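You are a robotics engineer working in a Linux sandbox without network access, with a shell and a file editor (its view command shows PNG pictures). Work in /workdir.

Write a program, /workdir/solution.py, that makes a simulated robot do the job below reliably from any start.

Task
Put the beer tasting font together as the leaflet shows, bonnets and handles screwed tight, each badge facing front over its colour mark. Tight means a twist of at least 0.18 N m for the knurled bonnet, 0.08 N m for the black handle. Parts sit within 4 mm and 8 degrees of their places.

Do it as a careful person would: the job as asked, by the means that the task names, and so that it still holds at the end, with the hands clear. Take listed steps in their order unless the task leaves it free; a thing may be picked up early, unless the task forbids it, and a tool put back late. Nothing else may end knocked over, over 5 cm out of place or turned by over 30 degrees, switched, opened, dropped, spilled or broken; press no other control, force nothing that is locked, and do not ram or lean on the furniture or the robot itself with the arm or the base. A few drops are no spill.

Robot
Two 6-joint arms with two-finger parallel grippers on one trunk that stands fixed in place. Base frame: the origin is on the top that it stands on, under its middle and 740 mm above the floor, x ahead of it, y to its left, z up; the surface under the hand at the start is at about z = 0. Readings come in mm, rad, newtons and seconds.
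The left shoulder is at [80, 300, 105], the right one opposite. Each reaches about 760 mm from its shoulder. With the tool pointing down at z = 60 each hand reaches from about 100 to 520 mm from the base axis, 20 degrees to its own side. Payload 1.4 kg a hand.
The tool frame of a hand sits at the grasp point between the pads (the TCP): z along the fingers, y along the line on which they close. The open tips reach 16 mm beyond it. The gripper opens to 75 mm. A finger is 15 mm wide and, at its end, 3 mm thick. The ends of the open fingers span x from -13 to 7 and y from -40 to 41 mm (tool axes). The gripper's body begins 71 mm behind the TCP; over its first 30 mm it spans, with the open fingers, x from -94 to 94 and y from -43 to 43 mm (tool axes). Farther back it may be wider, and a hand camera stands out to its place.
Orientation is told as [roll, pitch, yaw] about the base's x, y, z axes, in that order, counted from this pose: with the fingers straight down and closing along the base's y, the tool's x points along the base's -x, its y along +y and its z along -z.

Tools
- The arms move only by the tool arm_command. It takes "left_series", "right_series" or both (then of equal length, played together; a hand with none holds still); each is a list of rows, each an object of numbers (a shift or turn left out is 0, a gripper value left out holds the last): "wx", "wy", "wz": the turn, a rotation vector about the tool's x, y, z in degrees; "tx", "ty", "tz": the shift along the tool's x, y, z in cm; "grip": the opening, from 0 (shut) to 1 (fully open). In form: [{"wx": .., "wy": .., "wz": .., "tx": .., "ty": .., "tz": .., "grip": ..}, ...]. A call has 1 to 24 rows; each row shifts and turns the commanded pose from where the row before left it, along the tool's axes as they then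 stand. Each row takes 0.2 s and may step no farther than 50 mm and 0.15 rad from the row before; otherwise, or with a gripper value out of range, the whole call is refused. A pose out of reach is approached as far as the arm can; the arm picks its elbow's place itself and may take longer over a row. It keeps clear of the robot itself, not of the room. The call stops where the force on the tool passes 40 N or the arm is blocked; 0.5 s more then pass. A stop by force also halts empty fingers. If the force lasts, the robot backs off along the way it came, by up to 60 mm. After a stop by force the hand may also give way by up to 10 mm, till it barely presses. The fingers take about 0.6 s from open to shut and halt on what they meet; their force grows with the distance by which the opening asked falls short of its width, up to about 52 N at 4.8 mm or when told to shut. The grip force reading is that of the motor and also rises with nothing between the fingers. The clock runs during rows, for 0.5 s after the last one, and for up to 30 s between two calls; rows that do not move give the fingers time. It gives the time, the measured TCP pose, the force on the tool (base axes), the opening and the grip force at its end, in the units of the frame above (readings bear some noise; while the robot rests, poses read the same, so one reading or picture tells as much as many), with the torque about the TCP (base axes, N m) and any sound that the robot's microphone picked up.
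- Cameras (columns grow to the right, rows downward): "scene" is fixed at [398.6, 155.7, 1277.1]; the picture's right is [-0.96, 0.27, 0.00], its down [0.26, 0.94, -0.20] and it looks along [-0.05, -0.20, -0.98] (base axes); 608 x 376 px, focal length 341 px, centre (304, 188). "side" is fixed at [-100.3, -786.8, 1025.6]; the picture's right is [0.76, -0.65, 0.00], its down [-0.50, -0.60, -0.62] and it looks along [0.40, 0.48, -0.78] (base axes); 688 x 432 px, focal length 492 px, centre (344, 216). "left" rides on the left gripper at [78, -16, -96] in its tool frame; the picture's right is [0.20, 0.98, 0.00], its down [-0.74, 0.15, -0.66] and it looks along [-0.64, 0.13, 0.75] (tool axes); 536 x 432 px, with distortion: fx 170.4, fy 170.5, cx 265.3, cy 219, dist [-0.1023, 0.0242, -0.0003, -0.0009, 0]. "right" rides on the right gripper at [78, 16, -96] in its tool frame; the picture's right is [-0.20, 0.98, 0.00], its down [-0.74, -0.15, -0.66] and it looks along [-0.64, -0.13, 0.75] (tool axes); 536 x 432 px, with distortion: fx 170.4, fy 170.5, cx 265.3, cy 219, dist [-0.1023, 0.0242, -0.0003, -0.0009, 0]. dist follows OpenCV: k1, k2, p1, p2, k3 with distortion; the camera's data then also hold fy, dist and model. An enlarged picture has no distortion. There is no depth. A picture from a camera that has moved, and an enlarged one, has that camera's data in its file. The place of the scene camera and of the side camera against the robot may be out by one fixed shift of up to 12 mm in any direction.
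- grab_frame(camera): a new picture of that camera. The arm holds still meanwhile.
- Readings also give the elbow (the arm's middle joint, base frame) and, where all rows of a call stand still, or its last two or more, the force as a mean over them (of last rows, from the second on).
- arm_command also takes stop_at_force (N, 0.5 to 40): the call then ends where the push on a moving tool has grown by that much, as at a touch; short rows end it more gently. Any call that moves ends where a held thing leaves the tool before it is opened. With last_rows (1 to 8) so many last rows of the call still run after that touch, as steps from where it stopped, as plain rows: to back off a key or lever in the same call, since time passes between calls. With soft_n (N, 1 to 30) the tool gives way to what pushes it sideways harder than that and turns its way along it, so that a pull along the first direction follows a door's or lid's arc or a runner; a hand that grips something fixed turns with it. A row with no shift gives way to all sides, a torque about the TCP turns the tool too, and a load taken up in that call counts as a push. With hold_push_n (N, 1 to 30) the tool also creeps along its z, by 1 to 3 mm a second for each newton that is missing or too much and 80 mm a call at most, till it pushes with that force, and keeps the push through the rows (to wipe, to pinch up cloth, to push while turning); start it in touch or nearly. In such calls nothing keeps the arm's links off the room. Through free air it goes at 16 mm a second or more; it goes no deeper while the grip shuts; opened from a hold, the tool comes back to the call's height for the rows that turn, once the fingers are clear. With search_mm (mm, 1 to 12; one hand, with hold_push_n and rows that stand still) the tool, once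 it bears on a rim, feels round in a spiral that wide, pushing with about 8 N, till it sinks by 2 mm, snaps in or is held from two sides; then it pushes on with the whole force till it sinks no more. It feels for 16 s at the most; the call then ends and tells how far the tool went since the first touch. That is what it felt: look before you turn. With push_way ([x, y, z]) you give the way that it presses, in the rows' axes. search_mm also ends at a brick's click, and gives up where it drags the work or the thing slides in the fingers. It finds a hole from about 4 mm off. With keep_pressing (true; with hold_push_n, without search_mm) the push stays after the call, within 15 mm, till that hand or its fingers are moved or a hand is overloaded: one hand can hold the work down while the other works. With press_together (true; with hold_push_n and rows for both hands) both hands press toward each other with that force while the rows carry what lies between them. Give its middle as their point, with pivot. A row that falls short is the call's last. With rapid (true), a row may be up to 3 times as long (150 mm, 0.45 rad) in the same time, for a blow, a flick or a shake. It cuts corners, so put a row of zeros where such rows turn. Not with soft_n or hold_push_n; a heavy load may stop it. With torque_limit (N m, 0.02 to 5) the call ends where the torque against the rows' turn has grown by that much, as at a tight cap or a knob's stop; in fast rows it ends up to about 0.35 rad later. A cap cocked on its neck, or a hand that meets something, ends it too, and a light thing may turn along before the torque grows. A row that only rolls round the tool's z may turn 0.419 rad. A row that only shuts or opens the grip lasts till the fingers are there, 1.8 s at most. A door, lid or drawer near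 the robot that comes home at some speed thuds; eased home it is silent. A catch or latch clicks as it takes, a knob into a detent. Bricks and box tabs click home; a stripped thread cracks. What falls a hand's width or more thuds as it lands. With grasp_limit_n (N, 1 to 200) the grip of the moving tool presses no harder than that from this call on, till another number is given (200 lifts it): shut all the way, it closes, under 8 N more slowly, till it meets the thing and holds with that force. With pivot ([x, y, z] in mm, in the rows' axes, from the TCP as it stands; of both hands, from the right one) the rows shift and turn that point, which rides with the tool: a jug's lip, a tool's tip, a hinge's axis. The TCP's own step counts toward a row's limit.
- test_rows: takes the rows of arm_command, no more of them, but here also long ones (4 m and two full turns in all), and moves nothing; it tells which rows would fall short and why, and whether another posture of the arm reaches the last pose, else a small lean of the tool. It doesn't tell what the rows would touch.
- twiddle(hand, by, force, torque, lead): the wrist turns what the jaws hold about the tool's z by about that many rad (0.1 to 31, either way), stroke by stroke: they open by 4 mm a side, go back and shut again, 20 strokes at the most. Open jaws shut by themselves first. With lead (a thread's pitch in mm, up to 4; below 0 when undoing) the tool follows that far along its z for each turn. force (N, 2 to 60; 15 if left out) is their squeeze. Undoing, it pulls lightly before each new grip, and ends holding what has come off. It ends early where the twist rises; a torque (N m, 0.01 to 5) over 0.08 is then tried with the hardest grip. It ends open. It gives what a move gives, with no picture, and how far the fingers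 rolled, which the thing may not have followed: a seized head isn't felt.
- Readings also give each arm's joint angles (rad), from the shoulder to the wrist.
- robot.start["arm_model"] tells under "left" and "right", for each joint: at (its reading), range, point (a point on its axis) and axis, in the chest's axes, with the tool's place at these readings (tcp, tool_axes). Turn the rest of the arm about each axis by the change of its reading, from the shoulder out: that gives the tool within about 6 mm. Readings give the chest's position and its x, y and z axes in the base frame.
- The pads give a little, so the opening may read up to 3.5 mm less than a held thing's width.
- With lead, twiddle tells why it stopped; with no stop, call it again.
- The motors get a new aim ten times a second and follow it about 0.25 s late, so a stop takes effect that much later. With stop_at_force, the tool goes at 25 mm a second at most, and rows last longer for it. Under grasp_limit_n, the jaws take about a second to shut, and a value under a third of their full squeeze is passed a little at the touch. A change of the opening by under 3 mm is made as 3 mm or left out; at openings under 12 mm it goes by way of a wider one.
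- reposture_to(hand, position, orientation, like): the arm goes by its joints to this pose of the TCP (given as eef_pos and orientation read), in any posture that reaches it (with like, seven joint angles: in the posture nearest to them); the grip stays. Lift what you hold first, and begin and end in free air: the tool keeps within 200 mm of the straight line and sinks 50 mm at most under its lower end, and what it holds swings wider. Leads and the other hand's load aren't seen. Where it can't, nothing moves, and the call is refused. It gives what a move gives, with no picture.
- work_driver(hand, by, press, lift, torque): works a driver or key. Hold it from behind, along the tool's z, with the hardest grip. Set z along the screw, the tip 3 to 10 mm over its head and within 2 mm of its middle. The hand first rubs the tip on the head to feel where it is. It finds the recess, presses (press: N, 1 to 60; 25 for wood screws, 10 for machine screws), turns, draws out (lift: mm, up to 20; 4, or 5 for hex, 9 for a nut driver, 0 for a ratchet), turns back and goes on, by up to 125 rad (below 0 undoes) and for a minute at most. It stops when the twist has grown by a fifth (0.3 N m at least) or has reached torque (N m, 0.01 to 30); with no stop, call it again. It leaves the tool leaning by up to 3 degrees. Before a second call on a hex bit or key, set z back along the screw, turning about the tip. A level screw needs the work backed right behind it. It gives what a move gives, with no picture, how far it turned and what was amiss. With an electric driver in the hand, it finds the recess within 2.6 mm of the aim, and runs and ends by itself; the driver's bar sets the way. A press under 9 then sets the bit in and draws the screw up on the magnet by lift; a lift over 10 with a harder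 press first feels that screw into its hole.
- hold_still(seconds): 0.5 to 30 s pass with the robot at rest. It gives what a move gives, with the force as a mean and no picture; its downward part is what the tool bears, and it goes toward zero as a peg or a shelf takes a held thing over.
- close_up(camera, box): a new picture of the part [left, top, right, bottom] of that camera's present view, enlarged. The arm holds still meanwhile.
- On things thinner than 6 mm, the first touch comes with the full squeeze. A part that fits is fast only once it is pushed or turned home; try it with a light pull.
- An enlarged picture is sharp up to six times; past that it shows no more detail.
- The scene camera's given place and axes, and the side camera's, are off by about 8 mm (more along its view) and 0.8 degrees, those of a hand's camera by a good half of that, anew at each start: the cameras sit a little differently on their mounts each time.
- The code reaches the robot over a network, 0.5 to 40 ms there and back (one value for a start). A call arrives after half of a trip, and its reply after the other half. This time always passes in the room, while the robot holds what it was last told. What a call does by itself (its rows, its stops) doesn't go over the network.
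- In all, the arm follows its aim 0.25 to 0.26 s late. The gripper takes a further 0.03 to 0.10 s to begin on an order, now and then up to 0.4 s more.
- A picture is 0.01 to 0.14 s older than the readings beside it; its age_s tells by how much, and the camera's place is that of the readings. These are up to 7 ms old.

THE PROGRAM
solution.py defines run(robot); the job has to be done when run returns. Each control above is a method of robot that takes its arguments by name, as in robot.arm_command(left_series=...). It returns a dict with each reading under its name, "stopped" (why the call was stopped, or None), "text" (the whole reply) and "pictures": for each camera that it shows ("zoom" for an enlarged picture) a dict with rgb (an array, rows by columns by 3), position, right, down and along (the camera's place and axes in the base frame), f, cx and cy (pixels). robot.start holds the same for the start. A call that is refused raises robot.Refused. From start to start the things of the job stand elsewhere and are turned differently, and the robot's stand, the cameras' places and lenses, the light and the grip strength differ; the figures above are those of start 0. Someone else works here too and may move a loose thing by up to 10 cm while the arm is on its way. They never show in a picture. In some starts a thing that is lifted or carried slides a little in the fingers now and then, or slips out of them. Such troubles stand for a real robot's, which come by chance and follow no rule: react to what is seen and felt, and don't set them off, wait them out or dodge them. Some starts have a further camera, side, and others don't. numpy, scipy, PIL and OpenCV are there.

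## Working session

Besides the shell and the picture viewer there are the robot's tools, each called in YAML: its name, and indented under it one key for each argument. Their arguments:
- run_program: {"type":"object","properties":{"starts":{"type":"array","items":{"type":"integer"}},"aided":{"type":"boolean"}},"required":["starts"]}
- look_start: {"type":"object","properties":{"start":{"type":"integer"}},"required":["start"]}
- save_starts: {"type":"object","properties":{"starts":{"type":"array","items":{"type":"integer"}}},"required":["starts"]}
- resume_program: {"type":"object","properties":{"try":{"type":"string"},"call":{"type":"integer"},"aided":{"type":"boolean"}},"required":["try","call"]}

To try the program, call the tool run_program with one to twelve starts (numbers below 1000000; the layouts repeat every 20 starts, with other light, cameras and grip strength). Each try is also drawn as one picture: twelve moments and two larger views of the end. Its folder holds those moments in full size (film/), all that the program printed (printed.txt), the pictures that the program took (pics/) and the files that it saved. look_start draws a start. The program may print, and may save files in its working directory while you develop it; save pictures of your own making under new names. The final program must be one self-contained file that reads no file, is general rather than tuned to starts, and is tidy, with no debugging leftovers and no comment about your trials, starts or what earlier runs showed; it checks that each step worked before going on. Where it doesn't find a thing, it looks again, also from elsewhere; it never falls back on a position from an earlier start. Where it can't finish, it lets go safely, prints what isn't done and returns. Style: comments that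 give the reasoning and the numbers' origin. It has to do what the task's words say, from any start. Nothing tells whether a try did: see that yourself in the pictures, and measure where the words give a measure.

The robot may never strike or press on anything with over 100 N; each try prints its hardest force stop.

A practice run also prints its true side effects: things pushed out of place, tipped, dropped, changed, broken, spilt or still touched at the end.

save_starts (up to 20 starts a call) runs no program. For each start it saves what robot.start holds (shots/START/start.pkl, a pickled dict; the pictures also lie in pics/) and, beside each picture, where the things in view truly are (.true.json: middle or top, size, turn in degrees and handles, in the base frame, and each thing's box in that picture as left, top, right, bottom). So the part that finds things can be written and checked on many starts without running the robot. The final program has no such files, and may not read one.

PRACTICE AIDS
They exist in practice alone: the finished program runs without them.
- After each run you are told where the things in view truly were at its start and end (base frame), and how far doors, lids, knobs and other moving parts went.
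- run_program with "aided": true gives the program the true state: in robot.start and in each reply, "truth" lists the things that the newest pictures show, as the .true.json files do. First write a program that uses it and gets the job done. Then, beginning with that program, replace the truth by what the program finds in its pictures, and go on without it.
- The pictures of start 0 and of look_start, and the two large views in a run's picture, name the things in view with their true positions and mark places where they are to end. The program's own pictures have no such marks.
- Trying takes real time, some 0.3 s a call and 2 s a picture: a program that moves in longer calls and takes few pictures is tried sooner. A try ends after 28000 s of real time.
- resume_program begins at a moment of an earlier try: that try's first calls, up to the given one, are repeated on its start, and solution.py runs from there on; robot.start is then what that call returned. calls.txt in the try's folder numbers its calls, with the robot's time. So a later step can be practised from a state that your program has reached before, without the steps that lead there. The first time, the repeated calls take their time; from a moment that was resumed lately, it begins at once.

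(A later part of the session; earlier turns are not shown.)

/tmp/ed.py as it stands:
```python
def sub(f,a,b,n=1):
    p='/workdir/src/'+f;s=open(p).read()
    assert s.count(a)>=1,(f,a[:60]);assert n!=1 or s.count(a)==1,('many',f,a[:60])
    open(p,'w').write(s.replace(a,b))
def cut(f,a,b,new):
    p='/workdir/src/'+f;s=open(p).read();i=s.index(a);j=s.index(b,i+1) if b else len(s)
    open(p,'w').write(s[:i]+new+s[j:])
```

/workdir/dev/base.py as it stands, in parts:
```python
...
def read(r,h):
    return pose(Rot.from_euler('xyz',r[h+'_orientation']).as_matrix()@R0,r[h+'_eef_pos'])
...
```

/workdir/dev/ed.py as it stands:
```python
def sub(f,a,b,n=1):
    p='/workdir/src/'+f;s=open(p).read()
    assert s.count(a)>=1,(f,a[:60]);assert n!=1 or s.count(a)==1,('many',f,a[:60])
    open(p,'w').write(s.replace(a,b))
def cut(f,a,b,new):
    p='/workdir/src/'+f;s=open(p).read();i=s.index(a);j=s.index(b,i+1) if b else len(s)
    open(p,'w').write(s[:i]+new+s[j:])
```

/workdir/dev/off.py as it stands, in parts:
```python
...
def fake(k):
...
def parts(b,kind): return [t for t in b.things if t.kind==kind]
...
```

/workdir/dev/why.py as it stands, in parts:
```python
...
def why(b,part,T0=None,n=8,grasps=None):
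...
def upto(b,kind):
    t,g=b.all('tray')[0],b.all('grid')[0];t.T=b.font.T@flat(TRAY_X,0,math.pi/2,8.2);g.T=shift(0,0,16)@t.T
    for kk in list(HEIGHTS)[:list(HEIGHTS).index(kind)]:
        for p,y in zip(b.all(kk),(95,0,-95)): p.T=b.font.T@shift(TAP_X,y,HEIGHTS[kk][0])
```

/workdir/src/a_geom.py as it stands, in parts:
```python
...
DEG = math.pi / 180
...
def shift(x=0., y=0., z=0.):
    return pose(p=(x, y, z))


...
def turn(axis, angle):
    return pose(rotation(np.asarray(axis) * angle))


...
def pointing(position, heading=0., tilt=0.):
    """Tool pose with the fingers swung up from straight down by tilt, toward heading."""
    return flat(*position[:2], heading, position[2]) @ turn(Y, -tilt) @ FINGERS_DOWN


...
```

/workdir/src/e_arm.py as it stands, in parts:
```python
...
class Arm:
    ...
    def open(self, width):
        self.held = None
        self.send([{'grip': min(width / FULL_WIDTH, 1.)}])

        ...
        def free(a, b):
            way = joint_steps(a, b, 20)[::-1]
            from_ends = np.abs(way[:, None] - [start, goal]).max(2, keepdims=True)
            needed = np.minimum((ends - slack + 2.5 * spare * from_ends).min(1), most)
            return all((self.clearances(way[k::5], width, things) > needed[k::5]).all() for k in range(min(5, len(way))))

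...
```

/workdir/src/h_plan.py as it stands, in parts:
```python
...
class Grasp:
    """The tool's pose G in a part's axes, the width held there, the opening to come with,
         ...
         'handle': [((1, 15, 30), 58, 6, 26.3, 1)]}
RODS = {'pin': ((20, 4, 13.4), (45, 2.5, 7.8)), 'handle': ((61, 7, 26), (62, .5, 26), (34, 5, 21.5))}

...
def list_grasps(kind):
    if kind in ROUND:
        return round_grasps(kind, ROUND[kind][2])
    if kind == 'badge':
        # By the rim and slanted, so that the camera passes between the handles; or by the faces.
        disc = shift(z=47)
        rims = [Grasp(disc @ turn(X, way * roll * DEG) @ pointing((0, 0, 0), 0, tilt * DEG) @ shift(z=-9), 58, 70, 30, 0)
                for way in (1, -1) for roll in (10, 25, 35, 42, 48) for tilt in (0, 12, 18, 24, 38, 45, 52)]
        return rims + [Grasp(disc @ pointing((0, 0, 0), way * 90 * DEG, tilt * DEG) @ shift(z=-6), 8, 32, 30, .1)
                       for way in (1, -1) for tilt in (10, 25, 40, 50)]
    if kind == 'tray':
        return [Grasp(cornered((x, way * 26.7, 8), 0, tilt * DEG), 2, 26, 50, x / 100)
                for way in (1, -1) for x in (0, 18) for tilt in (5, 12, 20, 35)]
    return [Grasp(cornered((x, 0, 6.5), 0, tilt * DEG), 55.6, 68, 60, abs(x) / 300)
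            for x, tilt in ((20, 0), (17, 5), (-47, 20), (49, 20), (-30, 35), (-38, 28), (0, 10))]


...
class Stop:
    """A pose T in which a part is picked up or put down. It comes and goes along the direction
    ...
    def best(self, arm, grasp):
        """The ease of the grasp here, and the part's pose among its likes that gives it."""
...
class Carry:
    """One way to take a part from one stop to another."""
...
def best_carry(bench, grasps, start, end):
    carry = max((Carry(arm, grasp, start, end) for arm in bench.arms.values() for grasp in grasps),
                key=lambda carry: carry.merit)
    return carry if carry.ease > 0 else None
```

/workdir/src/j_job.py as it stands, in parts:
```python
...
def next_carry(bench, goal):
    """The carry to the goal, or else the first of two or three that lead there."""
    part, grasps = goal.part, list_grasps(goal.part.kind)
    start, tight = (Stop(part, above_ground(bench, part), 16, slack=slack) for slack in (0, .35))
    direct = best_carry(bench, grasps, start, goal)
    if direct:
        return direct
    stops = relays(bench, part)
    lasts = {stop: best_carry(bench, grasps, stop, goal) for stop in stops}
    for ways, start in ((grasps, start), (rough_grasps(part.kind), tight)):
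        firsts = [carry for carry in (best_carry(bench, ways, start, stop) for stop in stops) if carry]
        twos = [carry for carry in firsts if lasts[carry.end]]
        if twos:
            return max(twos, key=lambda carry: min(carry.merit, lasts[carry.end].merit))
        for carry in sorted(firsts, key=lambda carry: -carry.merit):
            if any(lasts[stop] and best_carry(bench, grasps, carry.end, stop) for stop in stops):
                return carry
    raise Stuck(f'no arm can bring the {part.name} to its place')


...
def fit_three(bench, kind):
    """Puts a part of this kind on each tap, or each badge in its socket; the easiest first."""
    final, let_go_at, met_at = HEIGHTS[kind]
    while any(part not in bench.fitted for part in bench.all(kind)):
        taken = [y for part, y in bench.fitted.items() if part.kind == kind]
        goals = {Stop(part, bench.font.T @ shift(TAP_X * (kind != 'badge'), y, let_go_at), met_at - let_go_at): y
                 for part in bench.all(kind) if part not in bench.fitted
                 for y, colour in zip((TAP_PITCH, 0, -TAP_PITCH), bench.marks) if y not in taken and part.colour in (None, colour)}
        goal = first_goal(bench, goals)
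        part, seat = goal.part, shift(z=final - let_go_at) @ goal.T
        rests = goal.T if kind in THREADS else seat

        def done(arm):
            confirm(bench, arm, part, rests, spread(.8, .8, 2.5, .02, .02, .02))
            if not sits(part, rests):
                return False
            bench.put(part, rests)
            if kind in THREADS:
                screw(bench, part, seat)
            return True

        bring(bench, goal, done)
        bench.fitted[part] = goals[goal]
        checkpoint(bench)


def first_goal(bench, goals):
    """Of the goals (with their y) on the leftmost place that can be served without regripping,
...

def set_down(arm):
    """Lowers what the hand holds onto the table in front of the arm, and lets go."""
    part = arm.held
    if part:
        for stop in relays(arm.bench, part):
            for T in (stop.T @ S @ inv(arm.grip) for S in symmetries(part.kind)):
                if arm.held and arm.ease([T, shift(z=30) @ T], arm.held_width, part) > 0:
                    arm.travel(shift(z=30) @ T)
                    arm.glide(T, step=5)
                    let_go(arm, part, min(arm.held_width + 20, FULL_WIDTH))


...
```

```bash
cd /workdir && python - <<'EOF'
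exec(open('/workdir/dev/ed.py').read())
cut('h_plan.py',"        # By the rim and slanted","    if kind == 'tray':",'''        # By the rim and slanted, so that the camera passes between the handles, which leaves
        # only some 10 degrees of choice; or by the faces.
        rims = [Grasp(DISC @ turn(X, roll * DEG) @ pointing((0, 0, 0), 0, tilt * DEG) @ shift(-2, 0, -9.5), 58, 70, 30, 0)
                for roll in range(-55, 56, 5) for tilt in range(0, 56, 5)]
        return rims + [Grasp(DISC @ pointing((0, 0, 0), way * 90 * DEG, tilt * DEG) @ shift(z=-6), 8, 32, 30, .1)
                       for way in (1, -1) for tilt in (1, 10, 25, 40, 50)]
''')
sub('h_plan.py',"RODS = {","DISC = shift(z=47)      # the middle of a badge\nRODS = {")
sub('j_job.py','''    lasts = {stop: best_carry(bench, grasps, stop, goal) for stop in stops}
''','''    fitting = [grasp for grasp in grasps if any(goal.best(arm, grasp)[0] > 0 for arm in bench.arms.values())]
    lasts = {stop: best_carry(bench, fitting, stop, goal) for stop in stops}
''')
sub('h_plan.py','''    carry = max((Carry(arm, grasp, start, end) for arm in bench.arms.values() for grasp in grasps),
                key=lambda carry: carry.merit)
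    return carry if carry.ease > 0 else None''','''    carries = (Carry(arm, grasp, start, end) for arm in bench.arms.values() for grasp in grasps)
    return max((carry for carry in carries if carry.ease > 0), key=lambda carry: carry.merit, default=None)''')
sub('j_job.py',"        goal = first_goal(bench, goals)\n","        goal = best_order(bench, list(goals))[1] if kind == 'badge' else first_goal(bench, goals)\n")
sub('j_job.py','def set_down(arm):','''def best_order(bench, goals):
    """Badges are in each other's way, on the board and on the font. Returns the greatest product
    of eases that any order gives, and its first goal. Regripping needs a slot that is free."""
    options = [] if goals else [(1., None)]
    for goal in goals:
        part, stands = goal.part, goal.part.T
        carry = best_carry(bench, list_grasps('badge'), Stop(part, stands, 16), Stop(part, goal.T, goal.entry))
        part.T = goal.T
        later = best_order(bench, [other for other in goals if other is not goal])[0]
        part.T = stands
        options.append((later * (carry.merit if carry else .01 * (3.01 - len(goals))), goal))
    return max(options, key=lambda option: option[0])


def set_down(arm):''')
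EOF
cat > dev/p11.py <<'EOF'
exec(open('dev/why.py').read())
def bring(b,goal,*a):
    while True:
        t0=time.time()
        try: c=next_carry(b,goal);print(goal.part.colour[0],'D' if c.end is goal else 'R',c.arm.hand[0],round(c.ease,2),f'{time.time()-t0:.0f}s',end=' | ')
        except Failed: print(goal.part.colour,'NONE',end=' | ');return
        goal.part.T=c.end_T
        if c.end is goal: return
for k in map(int,sys.argv[1:]):
    b=fake(k);b.wall.T=shift(y=max(FONTS[k][1],-190));upto(b,'badge');B=parts(b,'badge');B.sort(key=lambda p:p.T[0,3]);b.marks=('yellow','blue','red');t0=time.time()
    for p,c in zip(B,('red','yellow','blue')): p.colour=c
    print(k,end=' ');fit_three(b,'badge');print(f'{time.time()-t0:.0f}s',flush=True)
EOF
./par dev/p11.py; ./lg 040_start55 156 266 -m | cut -c1-150 | grep -v "touch\|truth"; ./lg 040_start55 1035 1075 | cut -c1-250
```

```text
0 r D r 0.63 2s | y D r 0.16 2s | b D r 0.23 2s | 45s
1 y D r 0.61 3s | b D r 0.66 2s | r D r 0.38 2s | 51s
2 r D r 0.75 2s | b D r 0.64 2s | y D r 0.48 2s | 49s
3 y D r 0.55 2s | b D r 0.48 2s | r D r 0.65 3s | 52s
4 r D r 0.51 2s | y D r 0.31 2s | b D r 0.49 2s | 52s
5 y D r 0.29 2s | r D r 0.78 2s | b D r 0.31 2s | 51s
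6 y D r 0.65 3s | b D r 0.71 2s | r D r 0.31 2s | 50s
7 y D r 0.81 3s | b D r 0.72 2s | r D r 0.36 2s | 50s
8 y D r 0.68 2s | b D r 0.68 2s | r D r 0.91 3s | 57s
9 y D r 0.24 2s | r D r 0.72 2s | b D r 0.51 2s | 47s
10 y D r 0.48 2s | b D r 0.52 2s | r D r 0.18 2s | 43s
11 y D r 0.87 2s | b D r 0.76 2s | r R r 0.6 8s | r D r 0.68 2s | 62s
12 y D r 0.38 2s | b D r 0.38 2s | r D r 0.57 2s | 52s
13 y D r 0.72 3s | b D r 0.73 2s | r D r 0.93 3s | 56s
14 r D r 0.77 2s | y D r 0.38 2s | b D r 0.29 2s | 50s
15 y D r 0.56 3s | b D r 0.69 2s | r D r 0.92 3s | 63s
16 y D r 0.68 2s | b D r 0.72 2s | r R r 0.58 10s | r D r 0.82 2s | 60s
17 r D r 0.68 2s | y D r 0.37 2s | b D r 0.29 2s | 50s
18 y D r 0.68 2s | b D r 0.58 2s | r D r 0.25 2s | 45s
19 r D r 0.7 2s | y D r 0.22 2s | b D r 0.16 2s | 48s
 #49fon.66/258 #50tra.53/143
[156] riding None [0.58 0.21 0.19] [0.07 -1.46 0.15 0. 0. 0. ]
[157] tray 0.1 1.9
[157] checkpoint 157
[157] carry grid right final 0.77 [27. 0. 22.5 0. 3.1 0. ] 0.06666666666666667 #51gri.80/329^2 #52gri.76/349 #53gri.77/331^2 #54gri.72/321^3 #55gri.41
[195] over [-12.26 -0.04 10.5 ] #59fon.69/222 #60gri.72/279
[200] over [-9.7 0.13 11.01]
[201] down [0. 0. 0.] [-5.65 0.92 9.64] [-0.4, -0.2, -0.4]
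[202] down [0. 0. 0.] [-4.02 1.03 5.58] [-1.1, -4.1, -0.6]
[203] down [0. 0. 0.] [-1.49 -0.14 2.88] [-2.0, 0.7, -0.5]
[204] down [0. 0. 0.] [0.99 -0.82 1.35] [-1.6, -4.0, -0.1] #61fon.75/260 #62gri.78/269^3
[210] confirm grid [-1.8 -2.14 2.87 1.98 0.59 2.02]
[210] poke left 1.0 (np.float64(0.0), np.float64(0.8203047484373349), 0) #63fon.60/196
[226] second look 0.55 #64fon.65/164 #65gri.57/725^2
[226] riding -1 [0.56 0.3 0.57 0.32] [0.01 -2.4 3.33 0. 0.02 0.01]
[227] poke left 0.38023844417298336 (np.float64(0.0), np.float64(0.8726646259971648), 0) #66fon.51/159
[247] second look 0.41 #67fon.76/292^3 #68gri.54/229^3
[248] confirm grid [-1.74 2.69 2.16 0.25 -0. 0.17]
[248] poke left 1.0 (np.float64(0.0), np.float64(0.8203047484373349), 0) #69fon.59/206
[265] riding None [0.57 0.51 0.56 0.32] [0. 1.6 -0.39 -0. 0. 0. ]
[266] checkpoint 266
[266] carry pin left final 0.99 [-1.9 0. 57.1 0. 2.5 0. ] 0

[1036] stopped stopped in row 5 (right hand): the torque grew by the amount asked; the commanded pose is now the measured one t34!
[1040] stopped stopped in row 2 (right hand): the torque grew by the amount asked; the commanded pose is now the measured one t2!
[1043] screwed 2 1084 ck1043
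[1043] carry handle right [200. 62.57 9.2 ] 0.39 [-11.9 0. 29.7 0. 0.9 0. ] 1 #248boa.85/149^2 #249han.34/82
[1047] TROUBLE the handle is not where it was #250boa.87/191 #251han.45/83^2 #252boa.91/150 #253han.30/34 #254han.39/46 #255han.23/32 #256han.19/15 #257han.07/2 #258han.11/2 #259han.09/7
```

```bash
cd /workdir && ./mk && wc -l src/* solution.py && ls runs | tail -20
```

```text
   185 src/a_geom.py
   457 src/b_vision.py
    88 src/c_models.py
   140 src/d_hand.py
   337 src/e_arm.py
   139 src/f_bench.py
   167 src/g_find.py
   243 src/g_hunt.py
   135 src/h_plan.py
   259 src/i_skills.py
   301 src/j_job.py
  2529 solution.py
  4980 total
037_start6
037_start7
037_start8
037_start9
038_start14
038_start17
038_start5
038_start8
039_start24
039_start28
039_start33
039_start34
040_start41
040_start44
040_start46
040_start52
040_start53
040_start54
040_start55
040_start57
```

```bash
cd /workdir && cat src/j_job.py
```

```text
# ======================================================================== the job

# For each kind: the height of its foot when the job is done, when it is let go, and when it
# first meets something on the way down (mm over the table), measured on the assembled font.
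HEIGHTS = {'pin': (172, 172, 198), 'washer': (198, 202, 238), 'bonnet': (191, 195, 238),
           'handle': (224.5, 227.5, 238), 'badge': (199, 199, 215)}


def relays(bench, part):
    """Stops at which a part may be put down to be gripped anew."""
    stops = [Stop(part, T, 16) for T in stored_places(bench, part.kind)]
    front, spots = apply(bench.font.T, (-240, -30, 0)), []
    others = [thing for thing in bench.obstacles() if thing is not part]
    for spot in sorted(np.c_[lattice((120, 30), (420, 30)) + (290, -50), np.full(9 * 29, 15)], key=lambda p: math.dist(p, front)):
        if (len(spots) < 4 and all(math.dist(spot, other) > 110 for other in spots)
                and all(thing.distance(spot[None])[0] > part.radius + 15 for thing in others)):
            spots.append(spot)
    return stops + [Stop(part, T, 4) for spot in spots for T in resting_poses(bench, part, spot, 8)
                    if not (part.kind == 'pin' and T[2, 2] > .9)]


def next_carry(bench, goal):
    """The carry to the goal, or else the first of two or three that lead there."""
    part, grasps = goal.part, list_grasps(goal.part.kind)
    start, tight = (Stop(part, above_ground(bench, part), 16, slack=slack) for slack in (0, .35))
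    direct = best_carry(bench, grasps, start, goal)
    if direct:
        return direct
    stops = relays(bench, part)
    fitting = [grasp for grasp in grasps if any(goal.best(arm, grasp)[0] > 0 for arm in bench.arms.values())]
    lasts = {stop: best_carry(bench, fitting, stop, goal) for stop in stops}
    for ways, start in ((grasps, start), (rough_grasps(part.kind), tight)):
        firsts = [carry for carry in (best_carry(bench, ways, start, stop) for stop in stops) if carry]
        twos = [carry for carry in firsts if lasts[carry.end]]
        if twos:
            return max(twos, key=lambda carry: min(carry.merit, lasts[carry.end].merit))
        for carry in sorted(firsts, key=lambda carry: -carry.merit):
            if any(lasts[stop] and best_carry(bench, grasps, carry.end, stop) for stop in stops):
                return carry
    raise Stuck(f'no arm can bring the {part.name} to its place')


def confirm(bench, arm, part, T, doubt, least=.35):
    """Looks whether a part is near T, from where the arm is and then from two other sides."""
    for turned_by in (None, -.5, .5):
        bench.put(part, T, doubt)
        if turned_by is not None:
            arm = go_and_see(bench, part.centre(), 220 if part.radius > 100 else 150, 45 * DEG, turned_by, arm)
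        if arm and look_at_part(arm, part, least, wary=True):
            part.kind in PATCHES or truth('tray', 'grid')
            LOG('confirm', part.name, untwist(inv(T) @ part.T) * ([1] * 3 + [1 / DEG] * 3))
            return
    raise Lost(f'the {part.name} is not where it was put')


def sits(part, T, within=3.):
    """Whether the part is so near T; 4 mm are allowed."""
    middle = np.linalg.norm(part.centre() - apply(T, part.middle))
    return middle < within and min(apart(part.T, T @ S)[1] for S in symmetries(part.kind)) < 10 * DEG


def deliver(carry):
    """Picks the part up and places it. If it will not go in, it is put back where it was."""
    pick(carry)
    for _ in range(3):
        try:
            return place(carry)
        except Failed as failure:
            LOG('TROUBLE', failure)
            if not carry.arm.held:
                raise
    place(Carry(carry.arm, carry.grasp, carry.start, carry.start), insist=False)
    raise Lost(f'the {carry.start.part.name} does not go in')


def bring(bench, goal, done, near=0.):
    """Carries a part to the goal, come what may, till done(arm) says that it sits there. If it
    lies within near mm of the goal, done is first left to put it right."""
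    part, trouble, arm = goal.part, 'it does not sit right', None
    for _ in range(12):
        try:
            if part not in bench.things:
                hunt(bench, part)
                LOG('found', part.name, part.centre(), part.T[:3, 2])
            if math.dist(part.centre(), apply(goal.T, part.middle)) < near and done(arm):
                return
            carry = next_carry(bench, goal)
            arm = carry.arm
            LOG('carry', part.name, carry.arm.hand, 'final' if carry.end is goal else carry.end.T[:3, 3], round(carry.ease, 2), untwist(carry.grasp.G).round(1), carry.grasp.cost)
            deliver(carry)
            if carry.end is not goal:
                confirm(bench, arm, part, carry.end_T, resting_doubt(part, carry.end_T, 4))
            elif done(arm):
                return
        except Failed as failure:
            LOG('TROUBLE', failure)
            if arm and arm.held or str(failure) == str(trouble) and isinstance(failure, Stuck):
                raise
            trouble = failure
            if isinstance(failure, (Lost, Stuck)):
                bench.forget(part)
    raise Failed(f'the {part.name} is not in its place: {trouble}')


def riding_side(arm, part, ways, marks=()):
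    """Which of the ways to lie (poses by their names) fits the tray or the grid best, seen from
    the front; and that fit's score. marks are further edges to go by."""
    bench, pictures = arm.bench, arm.pictures((part.centre(), 155))
    arm.sight(bench.font, pictures)
    views, doubt = [(p, part.solids + list(marks)) for p in pictures], spread(1.5, 1.5, .4, .004, .001, .008)
    fits = {side: search(views, T, doubt, bench.blockers(part)) for side, T in ways.items()}
    side = max(fits, key=lambda side: fits[side].score)
    bench.note(arm.hand, part, pictures, fits[side])
    LOG('riding', side, np.array([f.score for f in fits.values()]), untwist(inv(ways[None]) @ fits[side].T))
    truth('tray', 'grid')
    bench.put(part, fits[side].T)
    return side, fits[side].score


def fit_tray(bench):
    """The hand would hit the spouts over the tray's place. So the tray is set down with only its
    back 12 mm between the rails, and pushed in from there. The rails leave 2 mm at each end, less
    than is known of how it sits in the hand: one end goes down first, well inside, and is slid
    against its rail."""
    tray, = bench.all('tray')
    outside, home = (bench.font.T @ flat(x, 0, math.pi / 2, PLATE_TOP) for x in (-148, TRAY_X))

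    def one_end_first(s):
        def tipped(aside, angle, z=0.):
            return outside @ shift(s * (aside - 134.5), 0, z) @ turn(Y, -s * angle) @ shift(s * 134.5)

        return Stop(tray, tipped(9, 4 * DEG), 10, then=[tipped(-8, 4 * DEG), tipped(-7, 0, -3), tipped(-2, 0, -3)])

    def done(arm):
        expected = home @ shift(y=apply(inv(home), tray.centre())[1])
        for _ in range(8):
            bench.put(tray, expected)
            arm = go_and_see(bench, tray.centre(), 220, 40 * DEG, 0., arm) or arm
            # An end that rides on its rail is 9 mm up and 2 mm or more too far out.
            ways = {s or None: expected @ shift(4 * s, 0, 4.5 * abs(s)) @ turn(Y, -s * .034) for s in (0, -1, 1)}
            side, score = riding_side(arm, tray, ways)
            if score < .42:
                confirm(bench, arm, tray, tray.T, spread(5, 6, 2, .015, .015, .04))
            offs = apply(inv(home) @ tray.T, [(-134, 0, 0), (134, 0, 0)]) - [(-134, 0, 0), (134, 0, 0)]
            along, out = offs[:, 0].mean(), np.abs(offs[:, 1]).max()
            LOG('tray', round(along, 1), round(out, 1))
            if out > 65 or abs(along) > 60:
                break
            if abs(along) > 6.5 or side and (out < 3 or expected is home):
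                push_end(bench, tray, np.sign(along))
                expected = home @ shift(y=offs[:, 1].mean())
            elif out > 3:
                push_home(bench, tray, PLATE_TOP + 9)
                expected = home
            else:
                return True
        return False

    bring(bench, first_goal(bench, {one_end_first(s): 0 for s in (1, -1)}), done, 50)
    bench.put(tray, home @ shift(np.clip(apply(inv(home), tray.centre())[0], -2, 2)))


def fit_grid(bench):
    """To pass under the spouts, the grid is held leaning by 45 degrees. Its front edge is set on
    the tray's rim; let go, it tips down, and its chamfered feet centre it. The rim then lies in
    the notch between edge and feet, which takes it from 4.5 mm in front to 2 mm behind."""
    tray, grid = bench.all('tray') + bench.all('grid')
    hinge = shift(TRAY_X - 27.8, apply(inv(bench.font.T), tray.centre())[1], PLATE_TOP + 22.2)
    leaning, home = (bench.font.T @ shift(x) @ hinge @ turn(Y, -lean) @ flat(27.8, 0, math.pi / 2, -6.2)
                     for x, lean in ((-1.5, 45 * DEG), (0, 0)))

    # It rides 6 mm up with its feet on the tray's rim at the back (0), the left (1) or the right
    # end (-1). Its bright front edge over the black tray and its back edge tell most.
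    ways = {None: home, 0: home @ shift(0, -4, 3) @ turn(X, -.115), **{s: home @ shift(z=3) @ turn(Y, -s * .023) for s in (-1, 1)}}
    marks = [Line((-134, 27.8, 6.2), (134, 27.8, 6.2), -Z, BRIGHT, 4.), Line((-134, -27.8, 13.8), (134, -27.8, 13.8), Z, ANY, 3.)]

    def done(arm):
        for _ in range(7):
            arm = go_and_see(bench, apply(home, grid.middle), 220, 40 * DEG, 0., arm)
            # Its many parallel edges fit by 0.4 even where it lies quite askew.
            confirm(bench, arm, grid, home, spread(5, 3, 2, .05, .01, .02), least=.5)
            if not sits(grid, home, 60):
                break
            along = apply(inv(home), grid.centre())[0]
            side = np.sign(along) if abs(along) > 3.5 else riding_side(push_home(bench, grid, PLATE_TOP + 22), grid, ways, marks)[0]
            if side is None:
                return True
            if side:
                push_end(bench, grid, side)
            else:
                drag_forward(bench, grid)
        return False

    bring(bench, Stop(grid, leaning, 10, leaning[:3, 2]), done, 50)


def fit_three(bench, kind):
    """Puts a part of this kind on each tap, or each badge in its socket; the easiest first."""
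    final, let_go_at, met_at = HEIGHTS[kind]
    while any(part not in bench.fitted for part in bench.all(kind)):
        taken = [y for part, y in bench.fitted.items() if part.kind == kind]
        goals = {Stop(part, bench.font.T @ shift(TAP_X * (kind != 'badge'), y, let_go_at), met_at - let_go_at): y
                 for part in bench.all(kind) if part not in bench.fitted
                 for y, colour in zip((TAP_PITCH, 0, -TAP_PITCH), bench.marks) if y not in taken and part.colour in (None, colour)}
        goal = best_order(bench, list(goals))[1] if kind == 'badge' else first_goal(bench, goals)
        part, seat = goal.part, shift(z=final - let_go_at) @ goal.T
        rests = goal.T if kind in THREADS else seat

        def done(arm):
            confirm(bench, arm, part, rests, spread(.8, .8, 2.5, .02, .02, .02))
            if not sits(part, rests):
                return False
            bench.put(part, rests)
            if kind in THREADS:
                screw(bench, part, seat)
            return True

        bring(bench, goal, done)
        bench.fitted[part] = goals[goal]
        checkpoint(bench)


def first_goal(bench, goals):
    """Of the goals (with their y) on the leftmost place that can be served without regripping,
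    the one whose part is the easiest to bring."""
    def merit(goal):
        part = goal.part
        carry = part in bench.things and best_carry(bench, list_grasps(part.kind), Stop(part, part.T, 16), goal)
        return carry.merit if carry else 0.

    for y in sorted(set(goals.values()), reverse=True):
        merits = {goal: merit(goal) for goal in goals if goals[goal] == y}
        if max(merits.values()) > 0:
            return max(merits, key=merits.get)
    return max(goals, key=goals.get)


def best_order(bench, goals):
    """Badges are in each other's way, on the board and on the font. Returns the greatest product
    of eases that any order gives, and its first goal. Regripping needs a slot that is free."""
    options = [] if goals else [(1., None)]
    for goal in goals:
        part, stands = goal.part, goal.part.T
        carry = best_carry(bench, list_grasps('badge'), Stop(part, stands, 16), Stop(part, goal.T, goal.entry))
        part.T = goal.T
        later = best_order(bench, [other for other in goals if other is not goal])[0]
        part.T = stands
        options.append((later * (carry.merit if carry else .01 * (3.01 - len(goals))), goal))
    return max(options, key=lambda option: option[0])


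def set_down(arm):
    """Lowers what the hand holds onto the table in front of the arm, and lets go."""
    part = arm.held
    if part:
        for stop in relays(arm.bench, part):
            for T in (stop.T @ S @ inv(arm.grip) for S in symmetries(part.kind)):
                if arm.held and arm.ease([T, shift(z=30) @ T], arm.held_width, part) > 0:
                    arm.travel(shift(z=30) @ T)
                    arm.glide(T, step=5)
                    let_go(arm, part, min(arm.held_width + 20, FULL_WIDTH))


def get_ready(bench):
    survey(bench)
    bench.marks = read_marks(bench)
    for thing in bench.boards + bench.all('tray') + bench.all('grid'):
        if thing not in bench.things:
            seek(bench, thing)
    check_boards(bench)
    LOG(bench.marks, 'font', bench.font.T[:2, 3])


STEPS = [('finding the parts', get_ready), ('the tray', fit_tray), ('the grid', fit_grid)]
STEPS += [(f'the {kind}s', functools.partial(fit_three, kind=kind)) for kind in HEIGHTS]


def run(robot):
    rest(Bench(robot))


def rest(bench):
    robot = bench.robot
    steps = STEPS[getattr(bench, 'stage', 0):]
    try:
        while steps:
            steps[0][1](bench)
            steps.pop(0)
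            bench.stage = len(STEPS) - len(steps); checkpoint(bench)
        print('The font is put together.')
    except Failed as failure:
        LOG(traceback.format_exc()); checkpoint(bench)
        print(f'Stopped, as {failure}. Not done:', ', '.join(name for name, _ in steps))
    try:
        for arm in bench.arms.values():
            set_down(arm)
        bench.clear_for()
    except Failed as failure:
        print(f'The hands are not parked, as {failure}.')
```

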